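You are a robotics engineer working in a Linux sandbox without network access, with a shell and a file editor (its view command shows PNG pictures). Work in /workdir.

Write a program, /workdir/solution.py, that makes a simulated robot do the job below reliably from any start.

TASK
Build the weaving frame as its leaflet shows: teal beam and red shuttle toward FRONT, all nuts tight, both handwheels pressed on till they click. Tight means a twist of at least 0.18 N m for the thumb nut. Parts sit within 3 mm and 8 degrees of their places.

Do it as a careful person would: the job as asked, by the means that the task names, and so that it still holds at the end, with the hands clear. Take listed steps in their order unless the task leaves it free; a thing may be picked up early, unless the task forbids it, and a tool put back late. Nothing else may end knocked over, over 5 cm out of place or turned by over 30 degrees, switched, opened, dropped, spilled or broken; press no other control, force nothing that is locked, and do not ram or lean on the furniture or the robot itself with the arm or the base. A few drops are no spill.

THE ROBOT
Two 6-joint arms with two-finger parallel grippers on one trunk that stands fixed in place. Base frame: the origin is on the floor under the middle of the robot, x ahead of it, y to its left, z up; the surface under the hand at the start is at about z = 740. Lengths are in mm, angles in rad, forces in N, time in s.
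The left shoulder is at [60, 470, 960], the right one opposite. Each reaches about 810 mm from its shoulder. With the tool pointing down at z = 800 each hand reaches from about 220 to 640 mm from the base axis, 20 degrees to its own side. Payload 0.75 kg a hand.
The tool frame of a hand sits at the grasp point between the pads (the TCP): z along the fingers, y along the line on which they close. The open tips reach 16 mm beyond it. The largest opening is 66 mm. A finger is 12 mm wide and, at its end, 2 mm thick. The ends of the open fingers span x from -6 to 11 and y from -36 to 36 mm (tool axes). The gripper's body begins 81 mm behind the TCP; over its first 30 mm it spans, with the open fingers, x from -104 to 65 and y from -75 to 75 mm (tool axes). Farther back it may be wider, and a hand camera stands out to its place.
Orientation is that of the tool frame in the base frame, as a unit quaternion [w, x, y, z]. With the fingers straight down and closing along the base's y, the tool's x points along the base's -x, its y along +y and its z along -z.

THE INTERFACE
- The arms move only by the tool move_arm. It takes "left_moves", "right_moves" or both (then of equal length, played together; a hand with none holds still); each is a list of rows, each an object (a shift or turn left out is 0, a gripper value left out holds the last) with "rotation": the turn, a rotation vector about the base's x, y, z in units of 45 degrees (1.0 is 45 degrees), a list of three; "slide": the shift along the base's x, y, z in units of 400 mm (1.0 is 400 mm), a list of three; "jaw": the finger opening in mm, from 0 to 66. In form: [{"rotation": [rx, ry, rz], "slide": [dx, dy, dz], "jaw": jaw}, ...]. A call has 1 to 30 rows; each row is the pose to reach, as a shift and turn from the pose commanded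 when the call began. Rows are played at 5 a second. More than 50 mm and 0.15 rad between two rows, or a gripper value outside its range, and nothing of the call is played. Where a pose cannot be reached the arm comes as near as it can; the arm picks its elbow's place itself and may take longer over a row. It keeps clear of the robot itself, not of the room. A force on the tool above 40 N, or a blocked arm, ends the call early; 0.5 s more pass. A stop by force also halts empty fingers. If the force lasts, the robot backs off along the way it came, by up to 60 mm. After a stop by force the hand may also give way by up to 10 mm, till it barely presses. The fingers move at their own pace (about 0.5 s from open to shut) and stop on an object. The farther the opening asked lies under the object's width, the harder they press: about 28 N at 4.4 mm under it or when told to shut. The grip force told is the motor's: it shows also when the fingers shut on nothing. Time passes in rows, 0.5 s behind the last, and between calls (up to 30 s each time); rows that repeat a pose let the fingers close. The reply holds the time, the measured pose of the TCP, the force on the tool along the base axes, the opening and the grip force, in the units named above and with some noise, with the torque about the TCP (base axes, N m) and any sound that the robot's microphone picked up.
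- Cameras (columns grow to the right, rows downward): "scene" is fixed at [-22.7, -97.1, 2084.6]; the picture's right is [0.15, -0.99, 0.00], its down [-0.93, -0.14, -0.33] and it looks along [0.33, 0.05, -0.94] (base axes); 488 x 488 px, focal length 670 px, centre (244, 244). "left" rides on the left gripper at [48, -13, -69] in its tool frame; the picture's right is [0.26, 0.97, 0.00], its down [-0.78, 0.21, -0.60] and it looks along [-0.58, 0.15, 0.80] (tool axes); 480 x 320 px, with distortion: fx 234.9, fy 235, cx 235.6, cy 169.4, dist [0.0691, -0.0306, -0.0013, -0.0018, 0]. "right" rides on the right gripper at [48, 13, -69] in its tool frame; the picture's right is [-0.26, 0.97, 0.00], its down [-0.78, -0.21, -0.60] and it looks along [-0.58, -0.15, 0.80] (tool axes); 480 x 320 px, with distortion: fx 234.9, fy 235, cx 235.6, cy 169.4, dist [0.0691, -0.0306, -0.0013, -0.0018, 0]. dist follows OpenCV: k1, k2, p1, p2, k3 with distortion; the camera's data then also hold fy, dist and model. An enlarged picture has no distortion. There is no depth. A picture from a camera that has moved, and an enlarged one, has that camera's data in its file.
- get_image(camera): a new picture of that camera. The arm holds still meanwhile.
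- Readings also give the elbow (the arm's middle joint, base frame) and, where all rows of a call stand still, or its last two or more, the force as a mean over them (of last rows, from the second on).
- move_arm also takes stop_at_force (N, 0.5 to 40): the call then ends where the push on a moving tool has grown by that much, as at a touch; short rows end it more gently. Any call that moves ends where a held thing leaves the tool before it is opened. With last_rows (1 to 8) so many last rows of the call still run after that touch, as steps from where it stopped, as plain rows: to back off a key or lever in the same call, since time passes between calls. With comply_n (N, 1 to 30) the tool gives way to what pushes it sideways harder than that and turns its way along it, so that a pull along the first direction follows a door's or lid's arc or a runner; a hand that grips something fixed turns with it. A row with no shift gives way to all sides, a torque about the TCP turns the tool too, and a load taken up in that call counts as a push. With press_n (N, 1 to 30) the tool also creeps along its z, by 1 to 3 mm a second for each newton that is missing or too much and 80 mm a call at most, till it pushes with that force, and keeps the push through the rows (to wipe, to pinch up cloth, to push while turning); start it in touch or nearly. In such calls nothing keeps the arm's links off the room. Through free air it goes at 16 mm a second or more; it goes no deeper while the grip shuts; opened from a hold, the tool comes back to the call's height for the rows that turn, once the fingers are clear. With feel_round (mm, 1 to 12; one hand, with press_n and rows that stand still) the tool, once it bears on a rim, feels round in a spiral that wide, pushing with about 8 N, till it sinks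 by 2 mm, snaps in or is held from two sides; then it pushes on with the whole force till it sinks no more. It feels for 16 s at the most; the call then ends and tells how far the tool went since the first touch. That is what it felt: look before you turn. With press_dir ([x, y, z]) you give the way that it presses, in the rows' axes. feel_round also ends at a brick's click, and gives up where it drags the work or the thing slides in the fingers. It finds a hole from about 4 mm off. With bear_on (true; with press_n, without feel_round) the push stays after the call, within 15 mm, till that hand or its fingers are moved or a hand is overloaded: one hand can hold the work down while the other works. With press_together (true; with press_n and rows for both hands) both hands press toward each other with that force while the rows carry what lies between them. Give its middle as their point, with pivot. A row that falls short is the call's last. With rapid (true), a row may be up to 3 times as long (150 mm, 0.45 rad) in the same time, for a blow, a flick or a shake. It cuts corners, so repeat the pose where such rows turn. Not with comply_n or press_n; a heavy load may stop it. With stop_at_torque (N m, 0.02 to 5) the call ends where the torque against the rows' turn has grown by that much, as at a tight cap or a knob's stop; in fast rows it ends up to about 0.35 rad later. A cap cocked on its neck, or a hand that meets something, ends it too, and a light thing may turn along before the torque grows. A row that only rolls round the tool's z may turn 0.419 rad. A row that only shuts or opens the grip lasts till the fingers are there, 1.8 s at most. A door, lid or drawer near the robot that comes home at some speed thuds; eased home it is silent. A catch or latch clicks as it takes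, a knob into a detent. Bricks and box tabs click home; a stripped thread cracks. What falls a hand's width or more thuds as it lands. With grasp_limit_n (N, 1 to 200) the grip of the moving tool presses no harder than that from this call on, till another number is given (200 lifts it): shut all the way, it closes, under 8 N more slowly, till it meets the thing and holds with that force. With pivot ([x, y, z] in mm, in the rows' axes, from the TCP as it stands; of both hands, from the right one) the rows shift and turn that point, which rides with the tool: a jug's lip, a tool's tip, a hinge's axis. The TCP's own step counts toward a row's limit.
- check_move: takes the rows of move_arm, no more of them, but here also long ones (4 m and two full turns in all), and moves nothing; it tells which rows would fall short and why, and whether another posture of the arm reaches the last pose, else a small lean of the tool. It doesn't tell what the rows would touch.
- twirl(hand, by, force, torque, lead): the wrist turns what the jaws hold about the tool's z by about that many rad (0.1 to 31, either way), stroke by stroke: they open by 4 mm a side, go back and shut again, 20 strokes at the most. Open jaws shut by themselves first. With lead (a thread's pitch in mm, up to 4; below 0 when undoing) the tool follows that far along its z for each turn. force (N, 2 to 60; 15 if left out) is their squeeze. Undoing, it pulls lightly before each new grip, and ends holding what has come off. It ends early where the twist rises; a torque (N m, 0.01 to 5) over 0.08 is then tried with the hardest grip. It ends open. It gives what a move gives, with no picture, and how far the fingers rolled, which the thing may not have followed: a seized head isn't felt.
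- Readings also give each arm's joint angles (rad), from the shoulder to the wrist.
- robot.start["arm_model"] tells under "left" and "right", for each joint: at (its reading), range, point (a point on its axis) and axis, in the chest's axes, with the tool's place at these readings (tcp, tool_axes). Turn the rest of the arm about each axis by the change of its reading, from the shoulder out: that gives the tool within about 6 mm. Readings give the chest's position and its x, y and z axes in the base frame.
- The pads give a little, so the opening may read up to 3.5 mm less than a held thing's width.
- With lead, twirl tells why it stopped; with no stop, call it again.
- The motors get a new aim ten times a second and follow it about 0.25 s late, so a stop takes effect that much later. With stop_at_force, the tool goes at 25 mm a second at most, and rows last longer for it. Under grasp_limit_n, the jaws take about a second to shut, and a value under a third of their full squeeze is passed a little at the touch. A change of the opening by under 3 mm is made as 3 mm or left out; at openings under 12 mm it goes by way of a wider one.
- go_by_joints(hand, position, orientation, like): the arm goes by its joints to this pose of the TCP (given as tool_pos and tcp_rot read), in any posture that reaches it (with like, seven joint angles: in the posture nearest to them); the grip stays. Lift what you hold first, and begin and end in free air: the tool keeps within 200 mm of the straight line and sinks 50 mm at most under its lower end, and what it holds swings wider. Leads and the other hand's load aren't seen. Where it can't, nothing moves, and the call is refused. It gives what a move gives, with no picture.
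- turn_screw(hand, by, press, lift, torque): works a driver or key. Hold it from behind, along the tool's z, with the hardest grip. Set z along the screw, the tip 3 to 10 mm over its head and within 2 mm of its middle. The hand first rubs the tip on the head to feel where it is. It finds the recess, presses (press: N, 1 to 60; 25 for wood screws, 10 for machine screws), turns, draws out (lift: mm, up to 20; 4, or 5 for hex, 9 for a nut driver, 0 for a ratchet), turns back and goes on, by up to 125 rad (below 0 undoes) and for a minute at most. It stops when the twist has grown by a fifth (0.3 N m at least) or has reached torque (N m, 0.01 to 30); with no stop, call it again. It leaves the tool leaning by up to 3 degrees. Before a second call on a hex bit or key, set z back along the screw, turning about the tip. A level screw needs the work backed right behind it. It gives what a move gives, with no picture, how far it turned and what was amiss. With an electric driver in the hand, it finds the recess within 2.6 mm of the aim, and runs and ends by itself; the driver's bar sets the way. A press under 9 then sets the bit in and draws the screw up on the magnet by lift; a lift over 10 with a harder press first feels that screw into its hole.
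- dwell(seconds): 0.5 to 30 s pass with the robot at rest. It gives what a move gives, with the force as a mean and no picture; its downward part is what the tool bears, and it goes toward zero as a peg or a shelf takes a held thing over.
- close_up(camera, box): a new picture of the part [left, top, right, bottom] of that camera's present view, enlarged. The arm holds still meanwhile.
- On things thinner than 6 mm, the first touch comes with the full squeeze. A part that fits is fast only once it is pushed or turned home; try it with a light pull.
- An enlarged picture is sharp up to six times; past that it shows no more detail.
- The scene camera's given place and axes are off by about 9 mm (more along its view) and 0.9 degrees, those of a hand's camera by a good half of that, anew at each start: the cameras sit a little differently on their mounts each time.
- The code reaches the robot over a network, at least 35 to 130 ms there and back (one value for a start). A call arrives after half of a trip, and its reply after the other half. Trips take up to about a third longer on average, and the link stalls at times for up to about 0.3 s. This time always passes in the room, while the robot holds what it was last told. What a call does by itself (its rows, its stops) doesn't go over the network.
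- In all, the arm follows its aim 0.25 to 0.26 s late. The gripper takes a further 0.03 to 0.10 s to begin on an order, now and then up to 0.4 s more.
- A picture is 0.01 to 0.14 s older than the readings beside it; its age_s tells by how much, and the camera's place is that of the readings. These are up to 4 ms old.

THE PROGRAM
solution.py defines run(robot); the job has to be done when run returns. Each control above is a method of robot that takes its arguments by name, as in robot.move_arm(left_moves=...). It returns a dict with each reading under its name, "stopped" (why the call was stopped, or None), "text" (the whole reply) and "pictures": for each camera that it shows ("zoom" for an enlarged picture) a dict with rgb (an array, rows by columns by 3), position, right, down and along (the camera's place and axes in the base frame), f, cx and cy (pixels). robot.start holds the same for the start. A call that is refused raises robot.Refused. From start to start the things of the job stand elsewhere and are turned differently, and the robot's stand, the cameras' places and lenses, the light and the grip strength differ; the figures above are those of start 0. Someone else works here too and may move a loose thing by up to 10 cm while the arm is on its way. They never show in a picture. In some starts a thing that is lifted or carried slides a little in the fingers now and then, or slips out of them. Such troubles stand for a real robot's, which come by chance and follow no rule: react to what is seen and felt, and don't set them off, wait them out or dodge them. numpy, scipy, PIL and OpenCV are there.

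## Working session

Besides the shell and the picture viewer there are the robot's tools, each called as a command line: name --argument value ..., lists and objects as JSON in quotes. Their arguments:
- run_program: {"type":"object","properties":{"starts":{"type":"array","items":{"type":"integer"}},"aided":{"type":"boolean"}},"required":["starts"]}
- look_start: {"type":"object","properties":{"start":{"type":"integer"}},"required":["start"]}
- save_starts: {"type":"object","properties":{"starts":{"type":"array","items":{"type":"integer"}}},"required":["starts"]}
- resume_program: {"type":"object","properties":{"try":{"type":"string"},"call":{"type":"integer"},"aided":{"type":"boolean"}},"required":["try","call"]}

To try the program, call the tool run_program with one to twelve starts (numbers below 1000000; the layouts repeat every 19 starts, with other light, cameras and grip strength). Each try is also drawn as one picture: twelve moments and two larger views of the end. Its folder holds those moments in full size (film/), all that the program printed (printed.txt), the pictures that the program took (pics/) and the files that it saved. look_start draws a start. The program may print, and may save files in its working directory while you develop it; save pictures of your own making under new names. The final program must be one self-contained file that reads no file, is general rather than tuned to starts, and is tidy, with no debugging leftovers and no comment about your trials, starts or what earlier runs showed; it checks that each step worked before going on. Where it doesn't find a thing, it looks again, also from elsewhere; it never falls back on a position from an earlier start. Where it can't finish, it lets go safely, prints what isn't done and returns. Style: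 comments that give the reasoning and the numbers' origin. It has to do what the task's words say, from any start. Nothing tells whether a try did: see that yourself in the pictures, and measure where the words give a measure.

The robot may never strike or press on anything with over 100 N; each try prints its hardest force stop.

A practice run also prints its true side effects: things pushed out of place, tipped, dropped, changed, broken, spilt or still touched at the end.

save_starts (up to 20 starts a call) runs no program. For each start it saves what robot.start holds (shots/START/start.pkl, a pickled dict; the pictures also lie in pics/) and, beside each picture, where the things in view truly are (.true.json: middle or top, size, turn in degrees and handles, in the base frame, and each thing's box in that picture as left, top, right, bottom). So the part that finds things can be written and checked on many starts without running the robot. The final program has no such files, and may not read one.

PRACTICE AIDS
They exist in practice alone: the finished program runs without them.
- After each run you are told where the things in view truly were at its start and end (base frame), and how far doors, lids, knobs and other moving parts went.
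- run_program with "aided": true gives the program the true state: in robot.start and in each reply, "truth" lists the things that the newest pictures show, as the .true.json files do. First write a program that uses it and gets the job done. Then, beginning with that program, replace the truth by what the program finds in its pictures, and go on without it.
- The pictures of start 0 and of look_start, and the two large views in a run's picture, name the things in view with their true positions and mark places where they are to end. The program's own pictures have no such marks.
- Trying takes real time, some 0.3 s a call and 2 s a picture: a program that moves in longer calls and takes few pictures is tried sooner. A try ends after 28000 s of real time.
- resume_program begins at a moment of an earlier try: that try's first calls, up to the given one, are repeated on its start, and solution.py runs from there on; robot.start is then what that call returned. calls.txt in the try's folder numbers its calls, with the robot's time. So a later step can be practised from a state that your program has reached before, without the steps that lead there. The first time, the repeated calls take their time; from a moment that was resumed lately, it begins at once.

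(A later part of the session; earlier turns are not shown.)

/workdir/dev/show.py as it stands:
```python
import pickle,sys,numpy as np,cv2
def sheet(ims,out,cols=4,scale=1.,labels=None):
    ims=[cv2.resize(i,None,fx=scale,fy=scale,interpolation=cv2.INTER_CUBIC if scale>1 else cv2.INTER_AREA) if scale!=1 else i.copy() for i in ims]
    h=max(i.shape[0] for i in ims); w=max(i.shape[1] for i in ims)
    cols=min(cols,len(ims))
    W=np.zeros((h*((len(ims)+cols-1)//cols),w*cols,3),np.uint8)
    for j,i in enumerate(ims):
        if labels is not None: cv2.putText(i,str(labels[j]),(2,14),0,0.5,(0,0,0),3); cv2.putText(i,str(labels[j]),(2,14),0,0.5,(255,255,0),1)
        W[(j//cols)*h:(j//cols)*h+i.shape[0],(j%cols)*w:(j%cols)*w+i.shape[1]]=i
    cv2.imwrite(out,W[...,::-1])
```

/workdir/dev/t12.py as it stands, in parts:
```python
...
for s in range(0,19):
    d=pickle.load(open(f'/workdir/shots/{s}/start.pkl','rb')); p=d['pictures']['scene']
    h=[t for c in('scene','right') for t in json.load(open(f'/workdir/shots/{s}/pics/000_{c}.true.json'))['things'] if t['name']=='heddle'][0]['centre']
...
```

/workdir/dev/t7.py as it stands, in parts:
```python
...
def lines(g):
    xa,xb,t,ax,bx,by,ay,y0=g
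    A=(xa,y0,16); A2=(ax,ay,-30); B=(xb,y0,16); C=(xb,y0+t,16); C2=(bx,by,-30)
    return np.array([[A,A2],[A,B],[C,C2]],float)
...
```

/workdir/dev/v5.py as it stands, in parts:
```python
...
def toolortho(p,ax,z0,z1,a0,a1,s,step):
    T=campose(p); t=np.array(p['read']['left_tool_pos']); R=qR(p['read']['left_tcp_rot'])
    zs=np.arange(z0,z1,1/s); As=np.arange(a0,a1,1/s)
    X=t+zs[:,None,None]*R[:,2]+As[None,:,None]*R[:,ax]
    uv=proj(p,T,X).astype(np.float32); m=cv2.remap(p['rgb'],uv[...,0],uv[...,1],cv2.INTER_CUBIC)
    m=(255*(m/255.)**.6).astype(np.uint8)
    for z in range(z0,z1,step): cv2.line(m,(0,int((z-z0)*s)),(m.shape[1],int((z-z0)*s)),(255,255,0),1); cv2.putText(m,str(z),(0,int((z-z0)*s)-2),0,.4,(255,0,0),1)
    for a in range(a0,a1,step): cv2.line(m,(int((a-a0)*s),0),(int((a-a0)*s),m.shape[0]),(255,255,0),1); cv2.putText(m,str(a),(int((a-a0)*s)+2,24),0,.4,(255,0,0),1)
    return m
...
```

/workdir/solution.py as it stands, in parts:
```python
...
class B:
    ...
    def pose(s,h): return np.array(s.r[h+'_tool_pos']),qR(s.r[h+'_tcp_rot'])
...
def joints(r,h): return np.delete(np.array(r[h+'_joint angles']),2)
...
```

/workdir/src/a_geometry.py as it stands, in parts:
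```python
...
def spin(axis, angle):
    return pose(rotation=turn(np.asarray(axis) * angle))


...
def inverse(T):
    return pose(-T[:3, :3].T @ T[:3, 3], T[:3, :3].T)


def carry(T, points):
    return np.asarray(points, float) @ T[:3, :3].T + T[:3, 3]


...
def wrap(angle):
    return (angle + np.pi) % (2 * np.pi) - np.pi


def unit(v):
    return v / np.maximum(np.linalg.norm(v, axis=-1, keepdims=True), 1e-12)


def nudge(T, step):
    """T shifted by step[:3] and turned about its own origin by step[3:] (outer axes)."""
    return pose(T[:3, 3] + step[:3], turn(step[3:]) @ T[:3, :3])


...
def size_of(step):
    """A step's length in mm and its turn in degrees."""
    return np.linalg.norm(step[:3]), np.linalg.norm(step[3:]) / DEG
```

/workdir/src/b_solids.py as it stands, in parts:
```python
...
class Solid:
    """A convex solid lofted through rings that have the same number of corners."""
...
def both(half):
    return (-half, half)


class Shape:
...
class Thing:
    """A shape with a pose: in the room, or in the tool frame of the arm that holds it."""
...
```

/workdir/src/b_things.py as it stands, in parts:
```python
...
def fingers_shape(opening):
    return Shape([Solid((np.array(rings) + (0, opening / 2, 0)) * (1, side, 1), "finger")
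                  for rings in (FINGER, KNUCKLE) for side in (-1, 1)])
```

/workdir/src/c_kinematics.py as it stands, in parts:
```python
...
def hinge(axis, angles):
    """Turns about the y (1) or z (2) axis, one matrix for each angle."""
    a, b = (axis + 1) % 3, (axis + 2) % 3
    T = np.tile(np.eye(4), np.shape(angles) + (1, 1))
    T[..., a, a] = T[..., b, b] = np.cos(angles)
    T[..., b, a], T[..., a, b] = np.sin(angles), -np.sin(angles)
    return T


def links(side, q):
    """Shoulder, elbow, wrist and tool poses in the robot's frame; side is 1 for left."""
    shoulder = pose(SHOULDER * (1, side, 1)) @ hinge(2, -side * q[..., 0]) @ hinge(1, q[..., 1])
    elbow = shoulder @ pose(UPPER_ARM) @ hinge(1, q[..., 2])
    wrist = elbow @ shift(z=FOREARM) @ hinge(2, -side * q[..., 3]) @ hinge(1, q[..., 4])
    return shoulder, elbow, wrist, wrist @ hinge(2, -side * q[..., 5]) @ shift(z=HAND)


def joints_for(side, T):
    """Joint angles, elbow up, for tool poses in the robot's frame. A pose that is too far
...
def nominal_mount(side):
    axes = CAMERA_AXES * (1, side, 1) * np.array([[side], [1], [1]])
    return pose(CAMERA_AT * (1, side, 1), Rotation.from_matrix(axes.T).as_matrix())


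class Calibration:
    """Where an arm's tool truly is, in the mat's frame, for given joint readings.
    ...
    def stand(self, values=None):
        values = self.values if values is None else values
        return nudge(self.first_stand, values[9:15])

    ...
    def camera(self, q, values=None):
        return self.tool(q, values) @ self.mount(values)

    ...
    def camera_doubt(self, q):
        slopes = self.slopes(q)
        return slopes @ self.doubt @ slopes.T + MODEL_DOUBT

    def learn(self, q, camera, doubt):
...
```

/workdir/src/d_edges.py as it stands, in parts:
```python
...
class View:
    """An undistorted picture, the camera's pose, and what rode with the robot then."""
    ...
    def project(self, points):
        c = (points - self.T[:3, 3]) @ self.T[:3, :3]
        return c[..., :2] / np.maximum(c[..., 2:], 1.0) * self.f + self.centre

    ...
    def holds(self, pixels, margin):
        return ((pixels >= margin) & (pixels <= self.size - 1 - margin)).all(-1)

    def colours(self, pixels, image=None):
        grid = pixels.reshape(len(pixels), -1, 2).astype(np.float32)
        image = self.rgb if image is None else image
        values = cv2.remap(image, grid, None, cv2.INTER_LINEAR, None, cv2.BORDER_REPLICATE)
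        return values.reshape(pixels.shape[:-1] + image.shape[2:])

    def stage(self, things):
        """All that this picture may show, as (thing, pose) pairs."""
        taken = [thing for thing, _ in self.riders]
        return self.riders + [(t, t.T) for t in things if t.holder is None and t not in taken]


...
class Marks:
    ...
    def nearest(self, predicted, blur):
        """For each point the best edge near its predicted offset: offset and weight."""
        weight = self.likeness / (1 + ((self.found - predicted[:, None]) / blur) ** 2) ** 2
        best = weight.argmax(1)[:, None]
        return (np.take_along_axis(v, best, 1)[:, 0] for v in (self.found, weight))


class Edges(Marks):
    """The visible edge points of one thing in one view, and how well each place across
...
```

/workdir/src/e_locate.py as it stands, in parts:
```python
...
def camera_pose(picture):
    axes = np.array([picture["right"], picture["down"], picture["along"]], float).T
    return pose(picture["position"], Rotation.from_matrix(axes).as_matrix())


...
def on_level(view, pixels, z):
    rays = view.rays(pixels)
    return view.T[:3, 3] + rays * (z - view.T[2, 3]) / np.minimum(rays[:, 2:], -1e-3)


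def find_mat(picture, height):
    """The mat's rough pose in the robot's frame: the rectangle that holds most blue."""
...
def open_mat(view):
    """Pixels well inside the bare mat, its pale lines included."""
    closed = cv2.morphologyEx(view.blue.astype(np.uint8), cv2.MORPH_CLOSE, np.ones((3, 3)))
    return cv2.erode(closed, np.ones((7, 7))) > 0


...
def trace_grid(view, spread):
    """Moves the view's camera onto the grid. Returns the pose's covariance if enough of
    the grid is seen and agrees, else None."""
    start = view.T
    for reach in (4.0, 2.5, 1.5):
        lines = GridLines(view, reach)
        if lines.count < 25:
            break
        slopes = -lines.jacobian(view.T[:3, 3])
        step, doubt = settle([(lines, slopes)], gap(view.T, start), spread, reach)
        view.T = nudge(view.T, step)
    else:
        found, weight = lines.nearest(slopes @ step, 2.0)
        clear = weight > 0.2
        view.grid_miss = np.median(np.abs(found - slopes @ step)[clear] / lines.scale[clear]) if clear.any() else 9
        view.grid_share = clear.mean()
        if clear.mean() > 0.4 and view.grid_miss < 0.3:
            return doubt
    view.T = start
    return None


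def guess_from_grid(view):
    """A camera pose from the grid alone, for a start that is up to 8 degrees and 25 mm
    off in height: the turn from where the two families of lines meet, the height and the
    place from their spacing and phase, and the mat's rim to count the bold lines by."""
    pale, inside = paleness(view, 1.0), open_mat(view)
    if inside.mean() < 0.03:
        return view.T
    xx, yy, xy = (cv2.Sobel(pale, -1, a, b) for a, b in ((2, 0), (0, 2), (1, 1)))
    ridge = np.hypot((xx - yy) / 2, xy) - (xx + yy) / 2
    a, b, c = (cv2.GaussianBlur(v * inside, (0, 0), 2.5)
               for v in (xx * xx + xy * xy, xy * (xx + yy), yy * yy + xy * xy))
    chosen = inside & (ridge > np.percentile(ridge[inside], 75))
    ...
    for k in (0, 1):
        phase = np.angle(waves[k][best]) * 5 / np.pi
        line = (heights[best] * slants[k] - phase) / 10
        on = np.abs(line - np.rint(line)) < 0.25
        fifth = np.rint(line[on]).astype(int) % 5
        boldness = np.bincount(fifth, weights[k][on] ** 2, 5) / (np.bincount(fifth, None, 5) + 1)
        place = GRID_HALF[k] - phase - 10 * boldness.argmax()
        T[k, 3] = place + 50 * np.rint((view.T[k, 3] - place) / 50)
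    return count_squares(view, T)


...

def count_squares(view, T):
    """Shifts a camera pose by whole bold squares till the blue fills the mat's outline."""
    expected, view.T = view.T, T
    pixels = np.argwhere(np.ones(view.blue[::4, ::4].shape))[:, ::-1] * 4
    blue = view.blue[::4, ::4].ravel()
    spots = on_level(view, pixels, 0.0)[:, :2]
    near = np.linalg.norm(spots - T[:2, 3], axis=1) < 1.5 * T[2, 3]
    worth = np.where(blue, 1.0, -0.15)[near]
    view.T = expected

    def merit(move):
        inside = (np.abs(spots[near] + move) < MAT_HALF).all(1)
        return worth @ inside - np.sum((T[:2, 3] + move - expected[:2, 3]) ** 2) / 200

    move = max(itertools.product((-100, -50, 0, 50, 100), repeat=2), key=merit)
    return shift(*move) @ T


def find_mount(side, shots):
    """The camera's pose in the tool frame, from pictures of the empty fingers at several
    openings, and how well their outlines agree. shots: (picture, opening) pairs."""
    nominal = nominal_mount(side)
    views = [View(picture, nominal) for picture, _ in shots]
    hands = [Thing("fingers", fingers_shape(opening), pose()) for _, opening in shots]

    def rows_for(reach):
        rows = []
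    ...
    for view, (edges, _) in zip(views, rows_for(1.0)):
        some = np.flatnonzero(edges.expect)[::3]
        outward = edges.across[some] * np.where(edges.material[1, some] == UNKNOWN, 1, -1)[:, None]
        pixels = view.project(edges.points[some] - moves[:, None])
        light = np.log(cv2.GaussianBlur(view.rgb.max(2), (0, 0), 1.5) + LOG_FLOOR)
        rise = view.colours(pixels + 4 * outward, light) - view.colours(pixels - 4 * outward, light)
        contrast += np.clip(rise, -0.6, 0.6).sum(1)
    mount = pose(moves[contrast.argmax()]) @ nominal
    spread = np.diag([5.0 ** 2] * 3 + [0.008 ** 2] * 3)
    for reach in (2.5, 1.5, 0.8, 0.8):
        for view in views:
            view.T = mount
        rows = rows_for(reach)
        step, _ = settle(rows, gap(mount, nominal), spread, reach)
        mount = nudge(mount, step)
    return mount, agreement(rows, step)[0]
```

View /workdir/pics/a.png

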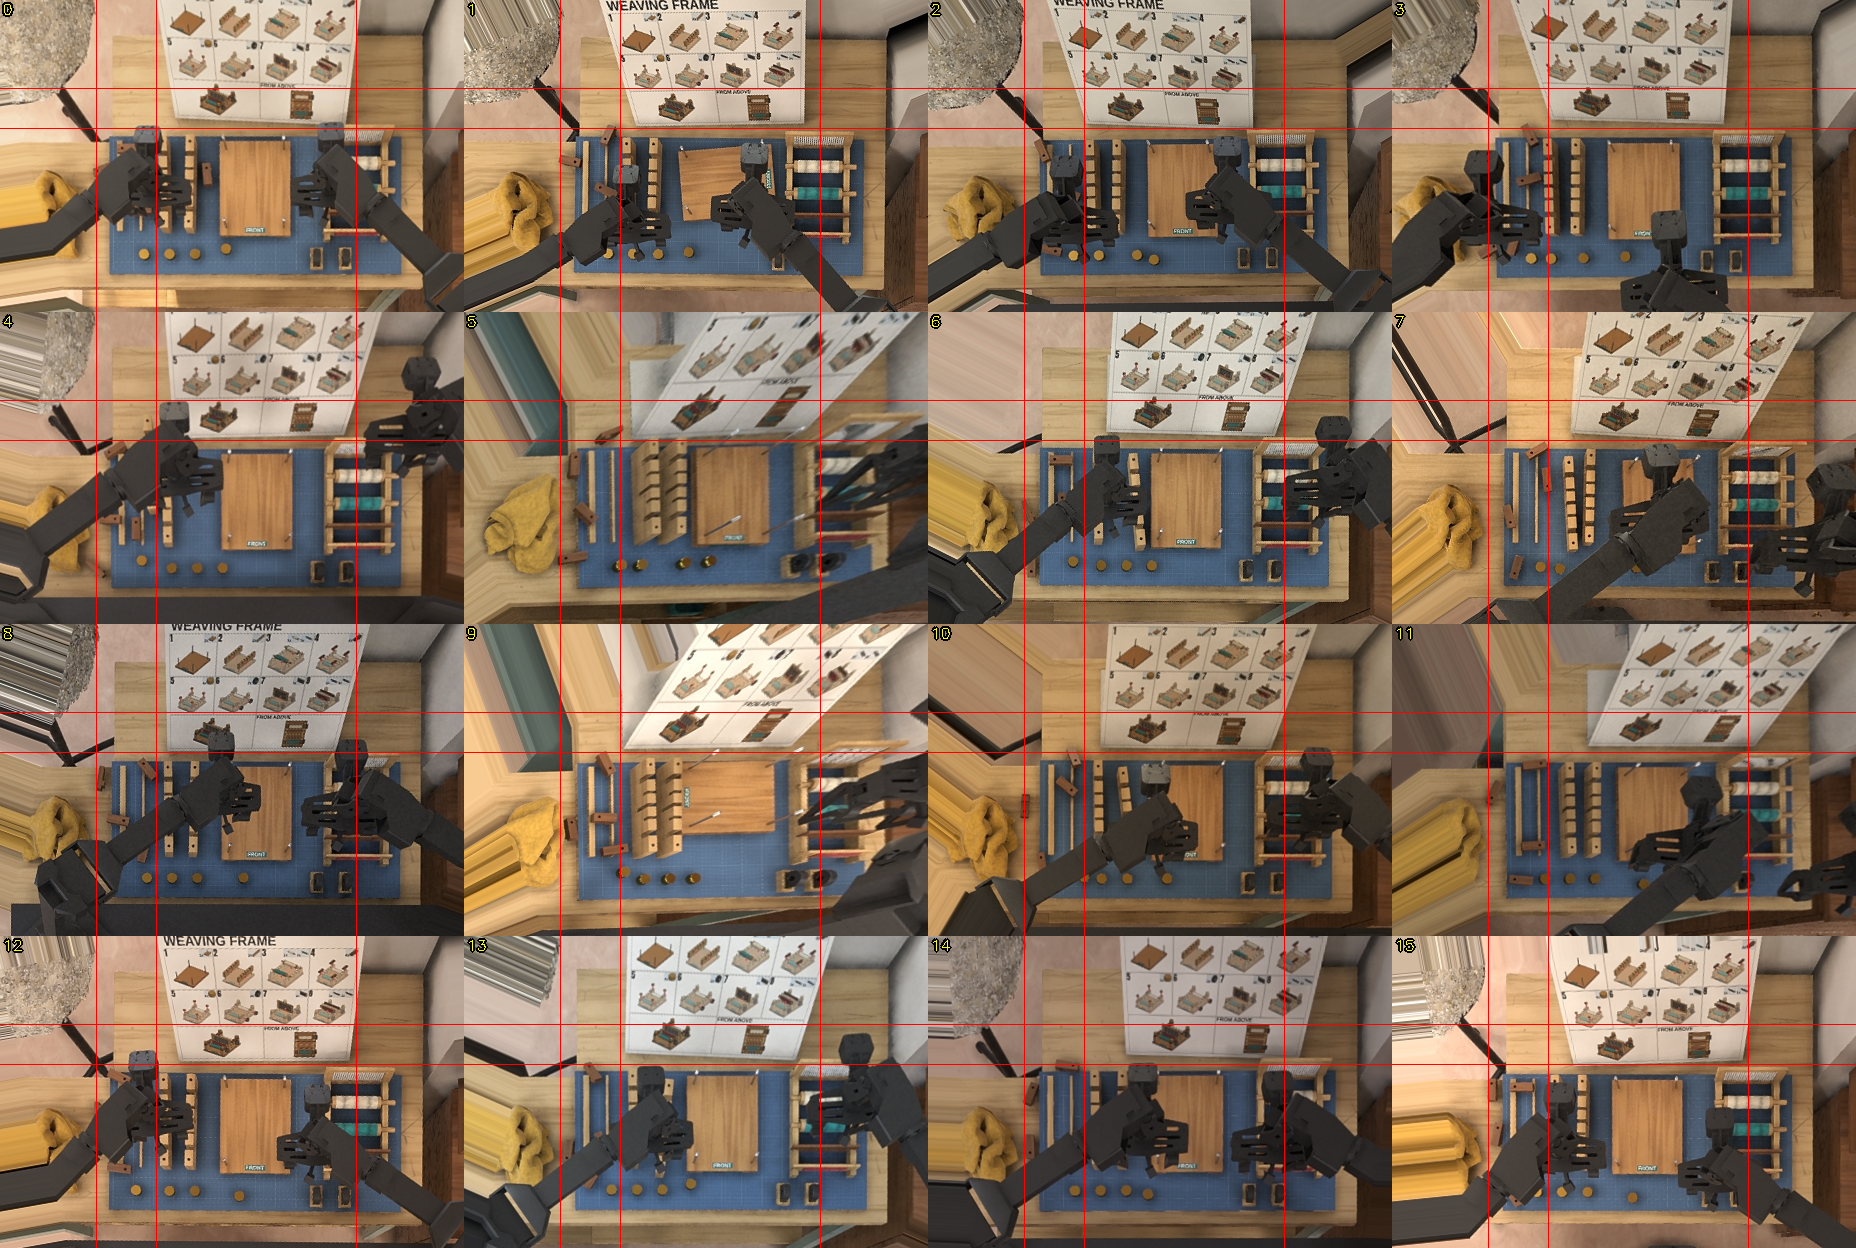

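```bash
cd /workdir; python - <<'EOF'
import pickle
for s in range(19):
    d=pickle.load(open(f'/workdir/shots/{s}/start.pkl','rb')); print(s,d['left_tool_pos'],d['right_tool_pos'],d['left_tcp_rot'],d['left_width'])
s=open('src/e_locate.py').read()
a=s.index('def count_squares'); b=s.index('def find_mount')
s=s[:a]+'''def count_squares(view):
    """Shifts the camera by whole bold squares till the mat ends where its blue does."""
    rim = np.array([(s * MAT_HALF[0], t * MAT_HALF[1], 0) for s, t in itertools.product(
        np.linspace(-1, 1, 41), repeat=2) if max(abs(s), abs(t)) == 1])
    outward = np.trunc(rim / np.r_[MAT_HALF, 1])
    blue = view.blue.astype(np.float32)
    spots = on_level(view, np.argwhere(open_mat(view))[::20, ::-1], 0.0)

    def merit(move):
        inner, outer = (view.project(rim + s * outward - move) for s in (-6, 6))
        seen = view.holds(inner, 1) & view.holds(outer, 1)
        ends = view.colours(inner, blue) * (1 - view.colours(outer, blue))
        spilt = (np.abs(spots + move)[:, :2] > MAT_HALF + 6).any(1).mean()
        return ends @ seen - 300 * spilt - np.linalg.norm(move) / 25

    moves = np.array(list(itertools.product(range(-100, 101, 50), range(-100, 101, 50), [0])))
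    view.T = pose(max(moves, key=merit)) @ view.T


'''+s[b:]
s=s.replace("    return count_squares(view, T)\n","    return T\n")
s=s.replace('''place from their spacing and phase, and the mat's rim to count the bold lines by."""''','''place from their spacing and phase, up to whole bold squares."""''')
s=s.replace('''        view.grid_miss = np.median(np.abs(found - slopes @ step)[clear] / lines.scale[clear]) if clear.any() else 9
        view.grid_share = clear.mean()
        if clear.mean() > 0.4 and view.grid_miss < 0.3:
''','''        miss = np.abs(found - slopes @ step) / lines.scale
        if clear.mean() > 0.6 and np.median(miss[clear]) < 0.3:
''')
s=s.replace("spread = np.diag([5.0 ** 2] * 3 + [0.008 ** 2] * 3)","spread = np.diag([6.0 ** 2] * 3 + [0.015 ** 2] * 3)")
open('src/e_locate.py','w').write(s)
EOF
cat > src/f_room.py <<'EOF'

# ======================================================================================
# Keeping clear: a height map of all that stands about, and points that outline a hand.
# ======================================================================================

def skin(solid, spacing):
    """Points all over a convex solid's edges and on lines between its corners."""
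    corners = solid.corners
    pairs = solid.ends if len(corners) > 12 else itertools.combinations(corners, 2)
    points = np.concatenate([np.linspace(a, b, 2 + int(np.linalg.norm(b - a) / spacing))
                             for a, b in pairs])
    points = points[(points @ solid.normals.T - solid.offsets).max(1) > -0.5]
    _, first = np.unique(np.rint(points / (0.6 * spacing)), axis=0, return_index=True)
    return np.r_[corners, points[first]] if len(corners) <= 12 else points[first]


def skin_of(solids, spacing):
    return np.concatenate([skin(solid, spacing) for solid in solids])


# The gripper behind the fingers: rail and motor, an idle camera on a bracket, the camera in
# use (13 mm to either side) and the wrist, in the tool frame.
BODY = Shape([box(both(32), both(75), (-112, -81), "finger"),
              box(both(32), both(40), (-205, -112), "finger"),
              box((-116, -32), both(24), (-145, -95), "finger"),
              box((32, 67), both(32), (-95, -66), "finger")])
BODY_SKIN = skin_of(BODY.solids, 16)
FINGER_SKIN = np.r_[skin(Solid(FINGER, "finger"), 5), skin(Solid(KNUCKLE, "finger"), 10),
                    skin(box(both(20), (4, 30), (-81, -56), "finger"), 14)]
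SKINS = {name: skin_of([s for s in shape.solids if s.material != MATERIALS.index("hole")], 8)
         for name, shape in SHAPES.items() if name not in ("mat", "table")}


def finger_points(*openings):
    return np.concatenate([(FINGER_SKIN + (0, opening / 2, 0)) * (1, side, 1)
                           for opening in openings for side in (-1, 1)])


class Heights:
    """The highest point of anything over each 1.5 mm cell, spread by a few margins."""

    CELL, LOW, SIZE = 1.5, np.array([-330.0, -540.0]), (500, 800)
    MARGINS = (0.8, 2.0, 3.5, 6.0, 12.0)

    def __init__(self, placed):
        """placed: (shape, pose) pairs."""
        x, y = np.meshgrid(*[low + np.arange(n) * self.CELL
                             for low, n in zip(self.LOW, self.SIZE)], indexing="ij")
        # The leaflet leans back from 30 mm behind the mat; a cloth lies off its left end.
        self.top = np.where(np.abs(y) < 235, np.clip(1.35 * (x - 205), TABLE_Z, 260), TABLE_Z)
        self.top = np.maximum(self.top, np.clip(y - 430, TABLE_Z, 45)).astype(np.float32)
        for shape, T in placed:
            for solid in shape.solids:
                self._add(carry(T, solid.corners))
        self.spread = {}

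    def _add(self, corners):
        cells = (corners[:, 1::-1] - self.LOW[::-1]) / self.CELL
        low = np.maximum(np.floor(cells.min(0)).astype(int) - 1, 0)
        high = np.maximum(np.ceil(cells.max(0)).astype(int) + 2, 0)
        patch = self.top[low[1]:high[1], low[0]:high[0]]
        if patch.size:
            mask = np.zeros(patch.shape, np.uint8)
            hull = cv2.convexHull(np.rint((cells - low) * 16).astype(np.int32))
            cv2.fillConvexPoly(mask, hull, 1, cv2.LINE_8, 4)
            np.maximum(patch, corners[:, 2].max(), out=patch, where=mask > 0)

    def ceiling(self, margin):
        if margin not in self.spread:
            size = 2 * int(margin / self.CELL) + 1
            disc = cv2.getStructuringElement(cv2.MORPH_ELLIPSE, (size, size))
            self.spread[margin] = cv2.dilate(self.top, disc) + margin / 2
        return self.spread[margin]

    def under(self, points, margin):
        cells = np.rint((points[..., :2] - self.LOW) / self.CELL).astype(int)
        return self.ceiling(margin)[cells[..., 0].clip(0, self.SIZE[0] - 1),
                                    cells[..., 1].clip(0, self.SIZE[1] - 1)]

    def clear(self, poses, points, margin):
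        """Whether the points, riding with each of these poses, stay that far off."""
        clear = np.ones(len(poses), bool)
        # Every fifth point weeds out most poses at a fifth of the cost.
        for some in (points[::5], points):
            T = poses[clear]
            moved = some @ T[:, :3, :3].swapaxes(1, 2) + T[:, None, :3, 3]
            clear[clear] = (moved[..., 2] >= self.under(moved, margin)).all(1)
        return clear

    def room(self, poses, points):
        """The widest margin that the points keep at each pose; 0 where they would touch."""
        room, alive = np.zeros(len(poses)), np.arange(len(poses))
        for margin in self.MARGINS:
            alive = alive[self.clear(poses[alive], points, margin)]
            room[alive] = margin
        return room
EOF
cat > src/g_arm.py <<'EOF'

# ======================================================================================
# Moving an arm. Paths are lists of joint readings, one for each row of move_arm.
# ======================================================================================

# A joint stays put till its aim is this far off (measured by reversing each in turn).
SLACK = np.array([0.003, 0.011, 0.011, 0.006, 0.003, 0.006])
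# Limits with room for slack and zero errors; they also keep elbow and wrist from going
# straight, where the controller loses its way.
SAFE_LOW = np.array([-1.5, -1.5, 0.45, -2.0, 0.35, -2.98])
SAFE_HIGH = np.array([2.2, 1.19, 2.9, 2.0, 2.1, 2.98])
WIDEST = 66.0
WHOLE_PICTURE = [0, 0, 480, 320]


class Trouble(Exception):
    """A step did not come out as it should."""


class Arm:
    def __init__(self, robot, name, stand):
        self.robot, self.name = robot, name
        self.side = 1 if name == "left" else -1
        self.model = Calibration(self.side, stand, nominal_mount(self.side))
        self.other = self.load = self.tint = None
        self.read(robot.start)
        self.aim = self.q.copy()

    def read(self, reply):
        # The robot lists a dummy third joint.
        self.q = np.delete(np.array(reply[self.name + "_joint angles"], float), 2)
        self.opening = reply[self.name + "_width"]
        self.force = np.array(reply[self.name + "_ft_force"], float)

    @property
    def tool(self):
        return self.model.tool(self.q)

    def reaches(self, poses):
        """How far inside its limits the nearest joint stays, for each pose."""
        q = self.model.joints(poses)
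        return np.minimum(q - SAFE_LOW, SAFE_HIGH - q).min(-1)

    def outline(self):
        """Points on the hand and its load, in the tool frame."""
        parts = [BODY_SKIN, finger_points(self.opening)]
        if self.load is not None:
            parts.append(carry(self.load.T, SKINS[self.load.name]))
        return np.concatenate(parts)

    def riders(self, tool):
        riders = [(Thing("fingers", fingers_shape(self.opening)), tool)]
        return riders + ([] if self.load is None else [(self.load, tool @ self.load.T)])

    def rows(self, path, jaw=None):
        """Rows for move_arm. Each joint is aimed ahead by its slack, the way it is going."""
        start = links(self.side, self.aim)[3]
        lead, last, rows = np.clip(self.aim - self.q, -SLACK, SLACK), self.q, []
        for q in path:
            lead = np.clip(lead + SLACK * (q - last) / 0.0012, -SLACK, SLACK)
            self.aim, last = q + lead, q
            step = gap(start, links(self.side, self.aim)[3])
            rows.append({"slide": list(step[:3] / 400), "rotation": list(step[3:] / (np.pi / 4))})
            if jaw is not None:
                rows[-1]["jaw"] = float(np.clip(jaw, 0, WIDEST))
        return rows

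    def note(self, reply):
        """Takes in a reply's readings for both arms."""
        for arm in (self, self.other):
            arm.read(reply)
            arm.aim = arm.q + np.clip(arm.aim - arm.q, -SLACK, SLACK)
        return reply

    def play(self, path, jaw=None, **options):
        """Runs a path, in as many calls as it takes, unless a call is stopped."""
        for first in range(0, len(path), 30):
            rows = self.rows(path[first:first + 30], jaw)
            reply = self.note(self.robot.move_arm(**{self.name + "_moves": rows}, **options))
            if reply["stopped"]:
                self.aim = self.q.copy()
                break
        return reply

    def paced(self, knots, pace):
        """A path through joint knots, eased at both ends. pace: mm a row at the most; a turn
        of 0.1 rad counts as 36 mm, which keeps rows within 50 mm and 0.15 rad."""
        knots = np.array([self.q] + list(knots))
        fine = np.concatenate([np.linspace(a, b, 2 + int(np.abs(b - a).max() / 0.03))[1:]
                               for a, b in zip(knots, knots[1:])])
        fine = np.r_[[self.q], fine]
        tools = links(self.side, fine)[3]
        steps = gap(tools[:-1], tools[1:])
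        lengths = np.maximum(np.linalg.norm(steps[:, :3], axis=1),
                             360 * np.linalg.norm(steps[:, 3:], axis=1)) + 1e-9
        way = np.r_[0, np.cumsum(lengths)]
        count = int(np.ceil(way[-1] / pace)) + 2 * (way[-1] > 12)
        speeds = np.minimum(np.minimum(np.arange(count) + 1, count - np.arange(count)) / 2.5, 1)
        marks = np.cumsum(speeds) / speeds.sum() * way[-1]
        return np.stack([np.interp(marks, way, column) for column in fine.T], 1)

    def straight(self, *poses):
        """Joint knots along straight lines through these tool poses."""
        knots = []
        for start, end in zip((self.tool,) + poses, poses):
            step = gap(start, end)
            shares = np.linspace(0, 1, 2 + int(max(size_of(step)) / 8))[1:]
            knots += [nudge(start, step * share) for share in shares]
        return self.model.joints(np.array(knots))

    def line(self, *poses, pace=20.0, **options):
        return self.play(self.paced(self.straight(*poses), pace), **options)

    def home_in(self, T, within=0.7, tries=4):
        """Corrects the pose till the readings put the tool that near. Returns the miss."""
        for _ in range(tries):
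            far, turned = size_of(gap(self.tool, T))
            if far < within and turned < within / 2:
                break
            self.line(T)
        return size_of(gap(self.tool, T))[0]

    def grip(self, opening, **options):
        return self.play([self.q], jaw=opening, **options)

    def shoot(self, box=WHOLE_PICTURE):
        """An enlarged picture has no distortion, so even the whole view is taken as one."""
        return self.robot.close_up(camera=self.name, box=list(box))["pictures"]["zoom"]

    def look(self, picture=None):
        """A view from where the hand is, placed by the mat's grid where it shows. Every
        such view also improves the arm's calibration."""
        picture = self.shoot() if picture is None else picture
        # The camera's given pose is finer than the joint readings, which are rounded.
        self.q = joints_for(self.side, camera_pose(picture) @ inverse(nominal_mount(self.side)))
        view = View(picture, self.model.camera(self.q), self.tint)
        self.tint, expected = view.tint, view.T
        spread = self.model.camera_doubt(self.q)
        doubt = None
        if np.trace(spread[3:, 3:]) < 0.012 ** 2:
            doubt = trace_grid(view, 25 * spread)
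        if doubt is None and np.trace(spread[3:, 3:]) > 0.006 ** 2:
            view.T = guess_from_grid(view)
            doubt = trace_grid(view, np.diag([10.0 ** 2] * 3 + [0.05 ** 2] * 3))
            if doubt is not None and not self.model.poses:
                count_squares(view)
        miss = gap(expected, view.T)
        view.placed = doubt is not None and miss @ np.linalg.solve(spread + doubt, miss) < 120
        if view.placed:
            self.model.learn(self.q, view.T, doubt)
        view.T = self.model.camera(self.q)
        view.riders = self.riders(self.tool) + self.other.riders(self.other.tool)
        view.riders.append((Thing("body", BODY), self.other.tool))
        log('look', self.name, view.placed, np.round(miss * [1, 1, 1, 1e3, 1e3, 1e3], 1), doubt is not None and round(float(miss @ np.linalg.solve(spread + doubt, miss))), view=view)  #DEV
        return view
EOF
cat > dev/devlog.py <<'EOF'
import pickle as _pk, time as _tm, os as _os
np.set_printoptions(suppress=True,linewidth=200)
_T0=_tm.time(); _LOG=dict(n=0)
def log(*a,view=None):
    if view is not None:
        _LOG['n']+=1; view.number=_LOG['n']; a=(f'#{view.number}',)+a
        _os.makedirs('views',exist_ok=True)
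        _pk.dump(dict(rgb=np.clip(np.rint(view.rgb/view.tint),0,255).astype(np.uint8),tint=view.tint,f=view.f,centre=view.centre,T=view.T,riders=[(t.name,T,2*t.shape.solids[1].corners[0,1] if t.name=='fingers' else None) for t,T in view.riders]),open(f'views/{view.number:03d}.pkl','wb'))
    print(f'[{_tm.time()-_T0:6.1f}]',*[round(float(x),2) if isinstance(x,(float,np.floating)) else np.round(x,2) if isinstance(x,np.ndarray) else x for x in a],flush=True)
EOF
cat > mk.sh <<'EOF'
#!/bin/bash
# development build: sources + log helper + an experiment
cd /workdir; cat src/*.py dev/devlog.py $@ > solution.py
EOF
cat > dev/core.py <<'EOF'
import sys,os,pickle,time,json,glob
sys.path.insert(0,'/workdir/dev')
for f in sorted(glob.glob('/workdir/src/*.py')): exec(compile(open(f).read(),f,'exec'))
np.set_printoptions(suppress=True,linewidth=200)
def log(*a,view=None): print(*[round(float(x),2) if isinstance(x,(float,np.floating)) else np.round(x,2) if isinstance(x,np.ndarray) else x for x in a])
from show import sheet
campose=camera_pose
def load_view(path):
    d=pickle.load(open(path,'rb')); v=View(dict(rgb=d['rgb'],f=d['f'],cx=d['centre'][0]+.5,cy=d['centre'][1]+.5),d['T'],d['tint'])
    v.riders=[(Thing(n,fingers_shape(w) if n=='fingers' else BODY if n=='body' else SHAPES[n],T),T) for n,T,w in d['riders']]; return v
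def overlay(view,things,sc=2,only=None,gain=1):
    im=cv2.resize(np.clip(view.rgb*gain,0,255).astype(np.uint8),None,fx=sc,fy=sc,interpolation=cv2.INTER_CUBIC)
    st=view.stage(things)
    for t,_ in st:
        if only and t.name not in only or t.name in('table','body'): continue
        e=Edges(view,st,t,1.5,spacing=4./sc)
        if not e.count: continue
        off,w=e.nearest(np.zeros(e.count),1.3)
        for (u,v),ww in zip(view.project(e.points),w):
            cv2.circle(im,(int(round(((u+.5)*sc-.5)*16)),int(round(((v+.5)*sc-.5)*16))),12,(0,255,0) if ww>.25 else (255,0,255),-1,cv2.LINE_AA,4)
    return im
EOF
```

```text
0 [387.7, 152.7, 961.0] [372.1, -188.9, 999.3] [-0.008, 0.002, 1.0, 0.007] 66.1
1 [348.9, 50.6, 960.6] [367.1, -199.2, 1039.4] [-0.007, 0.003, 1.0, 0.01] 66.0
2 [271.6, 100.7, 1069.0] [304.3, -181.2, 1068.1] [-0.005, 0.002, 1.0, 0.01] 66.0
3 [376.9, 179.5, 994.0] [260.8, -125.1, 1088.3] [-0.008, 0.002, 1.0, 0.007] 66.1
4 [341.5, 91.0, 989.4] [407.4, -296.6, 995.8] [-0.007, 0.002, 1.0, 0.009] 66.0
5 [322.7, 144.8, 1014.0] [373.6, -185.0, 999.9] [-0.007, 0.002, 1.0, 0.009] 66.0
6 [393.8, 136.6, 961.0] [368.6, -247.1, 1056.7] [-0.008, 0.003, 1.0, 0.007] 65.9
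7 [331.4, 122.2, 1017.0] [278.5, -77.2, 1078.9] [-0.007, 0.002, 1.0, 0.008] 65.9
8 [326.2, 136.2, 994.5] [275.9, -84.6, 1077.6] [-0.007, 0.001, 1.0, 0.009] 66.0
9 [324.0, 142.0, 1017.1] [342.2, -79.6, 961.5] [-0.006, 0.002, 1.0, 0.008] 66.0
10 [280.4, 70.5, 1074.4] [347.4, -232.1, 989.7] [-0.006, 0.003, 1.0, 0.009] 66.1
11 [317.8, 155.5, 1060.0] [270.3, -102.6, 1079.5] [-0.007, 0.003, 1.0, 0.009] 66.0
12 [369.8, 195.3, 1026.2] [333.0, -116.0, 982.1] [-0.008, 0.0, 1.0, 0.008] 66.0
13 [348.1, 61.3, 1009.2] [388.7, -291.9, 1039.0] [-0.007, 0.003, 1.0, 0.01] 66.1
14 [270.4, 104.2, 1077.9] [264.8, -115.2, 1063.4] [-0.006, 0.002, 1.0, 0.009] 66.0
15 [368.3, 196.0, 999.3] [343.9, -73.3, 960.1] [-0.009, 0.001, 1.0, 0.007] 65.9
16 [316.6, 159.2, 1030.5] [323.6, -140.7, 1027.4] [-0.006, 0.001, 1.0, 0.008] 66.0
17 [340.4, 91.6, 988.4] [331.6, -255.0, 1064.9] [-0.007, 0.003, 1.0, 0.01] 66.0
18 [288.8, 8.2, 1038.2] [318.6, -270.6, 1080.9] [-0.005, 0.003, 1.0, 0.01] 66.0
```

```bash
cd /workdir; cat > src/h_bench.py <<'EOF'

# ======================================================================================
# The bench: what is known of the room, getting about in it, and looking at things.
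# ======================================================================================

DOWN = spin(EY, np.pi)  # the tool pointing down, its camera on the robot's side
REST = np.array([0.15, -0.35, 2.1, 0.0, 1.39, 0.15])  # folded beside the mat, hand high
MAT_OVER_FLOOR = 749.0  # the table's 740 and the mat's 9; the calibration refines it


class Bench:
    def __init__(self, robot):
        self.robot = robot
        mat = find_mat(robot.start["pictures"]["scene"], MAT_OVER_FLOOR)
        self.arms = [Arm(robot, name, inverse(mat)) for name in ("left", "right")]
        self.arms[0].other, self.arms[1].other = self.arms[::-1]
        self.fixtures = [Thing(name, SHAPES[name], pose()) for name in ("mat", "table")]
        self.parts = []
        self.views = []

    @property
    def things(self):
        return self.fixtures + self.parts

    def heights(self, without=(), more=()):
        placed = [(t.shape, t.T) for t in self.things
                  if t.holder is None and t not in without and t.name != "table"]
        if not self.parts:  # nothing has been found yet: keep over the tallest part
            placed.append((Shape([box(both(260), both(430), (0, 95), "wood")]), pose()))
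        return Heights(placed + list(more))

    def route(self, arm, goal, heights):
        """Joint knots to the goal that keep clear, by way of raised poses if need be."""
        points = arm.outline()

        def raised(q, lift):
            T = arm.model.tool(q)
            inward = unit((arm.model.stand() @ links(arm.side, q)[0] - T)[:3, 3] * (1, 1, 0))
            poses = np.array([pose(EZ * lift + inward * pull) @ T for pull in (0, 20, 50, 90)])
            able = np.flatnonzero(arm.reaches(poses) > 0)
            return [arm.model.joints(poses[able[0]])] if lift and len(able) else []

        def along(knots):
            knots = [arm.q] + knots
            return arm.model.tool(np.concatenate([
                np.linspace(a, b, 2 + int(np.abs(b - a).max() / 0.015))
                for a, b in zip(knots, knots[1:])]))

        lifts = sorted(itertools.product((0, 25, 50, 90, 140), repeat=2), key=sum)
        for margin in (12.0, 6.0):
            for first, last in lifts:
                knots = raised(arm.q, first) + raised(goal, last) + [goal]
                poses = along(knots)
                # The ends may be tighter than the way between them.
                ends = np.minimum(*[np.linalg.norm(gap(poses, T)[:, :3], axis=1)
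                                    for T in (poses[0], poses[-1])]) < 2 * margin
                if (heights.clear(poses[~ends], points, margin).all()
                        and heights.clear(poses[ends][1:], points, 0.8).all()):
                    return knots
        return None

    def travel(self, arm, goal, jaw=None):
        """Takes an arm to these joint readings through free air."""
        knots = self.route(arm, goal, self.heights())
        if knots is None:
            raise Trouble(f"no free way for the {arm.name} arm")
        reply = arm.play(arm.paced(knots, 36 if arm.load is None else 26), jaw)
        if reply["stopped"] or np.abs(arm.q - goal).max() > 0.08:
            log('travel', reply["text"][:300], arm.q - goal)  #DEV
            raise Trouble(f"the {arm.name} arm was held up on its way")

    def rest(self, arm):
        if np.abs(arm.q - REST).max() > 0.1:
            self.travel(arm, REST)

    def viewpoints(self, arm, target, distance, heading=None, lean=(0, 0)):
        """Joint readings that show a point ahead of the fingers, best first."""
        mount = arm.model.mount()
        spot = carry(mount, unit(np.array([0, -0.36, 1])) * distance)  # clear of the fingers
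        out = unit((target - carry(arm.model.stand(), SHOULDER * (1, arm.side, 1))) * (1, 1, 0))
        choices = np.array(list(itertools.product(
            range(-180, 180, 15), range(-30, 61, 10), range(-30, 31, 15)))) * DEG
        tilts = Rotation.from_rotvec(choices[:, 1:2] * np.cross(out, EZ) + choices[:, 2:] * out)
        poses = hinge(2, choices[:, 0]) @ DOWN
        poses[:, :3, :3] = tilts.as_matrix() @ poses[:, :3, :3]
        poses[:, :3, 3] = target - poses[:, :3, :3] @ spot
        q = arm.model.joints(poses)
        steepness = -unit(target - (poses @ mount)[:, :3, 3])[:, 2]
        cost = np.linalg.norm(choices[:, 1:] - np.array(lean) * DEG, axis=1) + 3 * (1 - steepness)
        cost += (0.15 * np.abs(q - arm.q).max(1) if heading is None
                 else 0.7 * np.abs(wrap(choices[:, 0] - heading * DEG)))
        good = np.flatnonzero((arm.reaches(poses) > 0.02) & (steepness > 0.45))
        good = good[np.argsort(cost[good])[:120]]
        return q[good[self.heights().clear(poses[good], arm.outline(), 12.0)]]

    def view_of(self, arm, target, distance, heading=None, lean=(0, 0)):
        """Goes and looks at a point. Returns None if this arm cannot get it in view."""
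        for farther in (1.0, 1.25, 1.6):
            goals = self.viewpoints(arm, np.array(target, float), distance * farther, heading, lean)
            if len(goals):
                self.rest(arm.other)
                self.travel(arm, goals[0])
                return self.look(arm)
        return None

    def look(self, arm):
        self.views.append(arm.look())
        return self.views[-1]

    def calibrate(self, arm):
        """Finds the camera's seat and the arm's errors, and so surveys its half of the mat."""
        side = arm.side
        self.rest(arm.other)
        # The first view takes in a corner of the mat, which tells the bold squares apart.
        self.travel(arm, self.viewpoints(arm, np.array([-120, side * 290.0, 0]), 290, 0)[0])
        shots = []
        for opening in (22.0, 42.0, WIDEST):
            arm.grip(opening)
            shots.append((arm.shoot(), arm.opening))
        arm.model.first_mount, agrees = find_mount(side, shots)
        log('mount', arm.name, gap(nominal_mount(side), arm.model.first_mount) * [1, 1, 1, 1e3, 1e3, 1e3], agrees)  #DEV
        self.views.append(arm.look(shots[-1][0]))
        # Headings and leans differ, so that each joint's error shows.
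        for x, y, heading, lean in ((-90, 150, 0, (0, 0)), (-50, 330, 60, (-10, 15)),
                                    (70, 330, 15, (0, -15)), (90, 200, -30, (10, 0)),
                                    (0, 200, -75, (20, 15)), (-60, 20, -30, (10, -15)),
                                    (80, 30, 0, (20, 0))):
            self.view_of(arm, (x, side * y, 0), 250, side * heading, (lean[0], side * lean[1]))

    def unfold(self):
        """From wherever they start, both arms go outward, level or rising, to their rests."""
        paths = [arm.paced(arm.straight(arm.model.tool(REST)), 36) for arm in self.arms]
        count = max(len(path) for path in paths)
        rows = {arm.name + "_moves": arm.rows(np.r_[path, [REST] * count][:count], WIDEST)
                for arm, path in zip(self.arms, paths)}
        self.arms[0].note(self.robot.move_arm(**rows))
EOF
cat > dev/e10.py <<'EOF'
def run(robot):
    b=Bench(robot); b.unfold()
    for arm in b.arms:
        b.calibrate(arm)
        log(arm.name,arm.model.values*np.r_[[1e3]*9,1,1,1,1e3,1e3,1e3,1,1,1,1e3,1e3,1e3])
    log('stand',b.arms[0].model.stand()[:3,3],b.arms[1].model.stand()[:3,3])
    _pk.dump([(a.model.values,a.model.first_stand,a.model.first_mount,a.model.readings,a.model.poses,a.model.weights) for a in b.arms],open('cal.pkl','wb'))
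EOF
./mk.sh dev/e10.py; cd dev; python -c "
from core import *
print(links(1,REST)[3].round(1)); print(len(BODY_SKIN),len(FINGER_SKIN),{k:len(v) for k,v in SKINS.items()})
"
```

```text
[[  -1.     0.     0.   306.2]
 [  -0.     1.    -0.   432.8]
 [  -0.    -0.    -1.  1009.1]
 [   0.     0.     0.     1. ]]
466 286 {'base': 430, 'side': 998, 'teal beam': 664, 'cream beam': 664, 'cap': 120, 'nut': 128, 'wheel': 160, 'heddle': 544, 'shed stick': 336, 'shuttle': 476}
```

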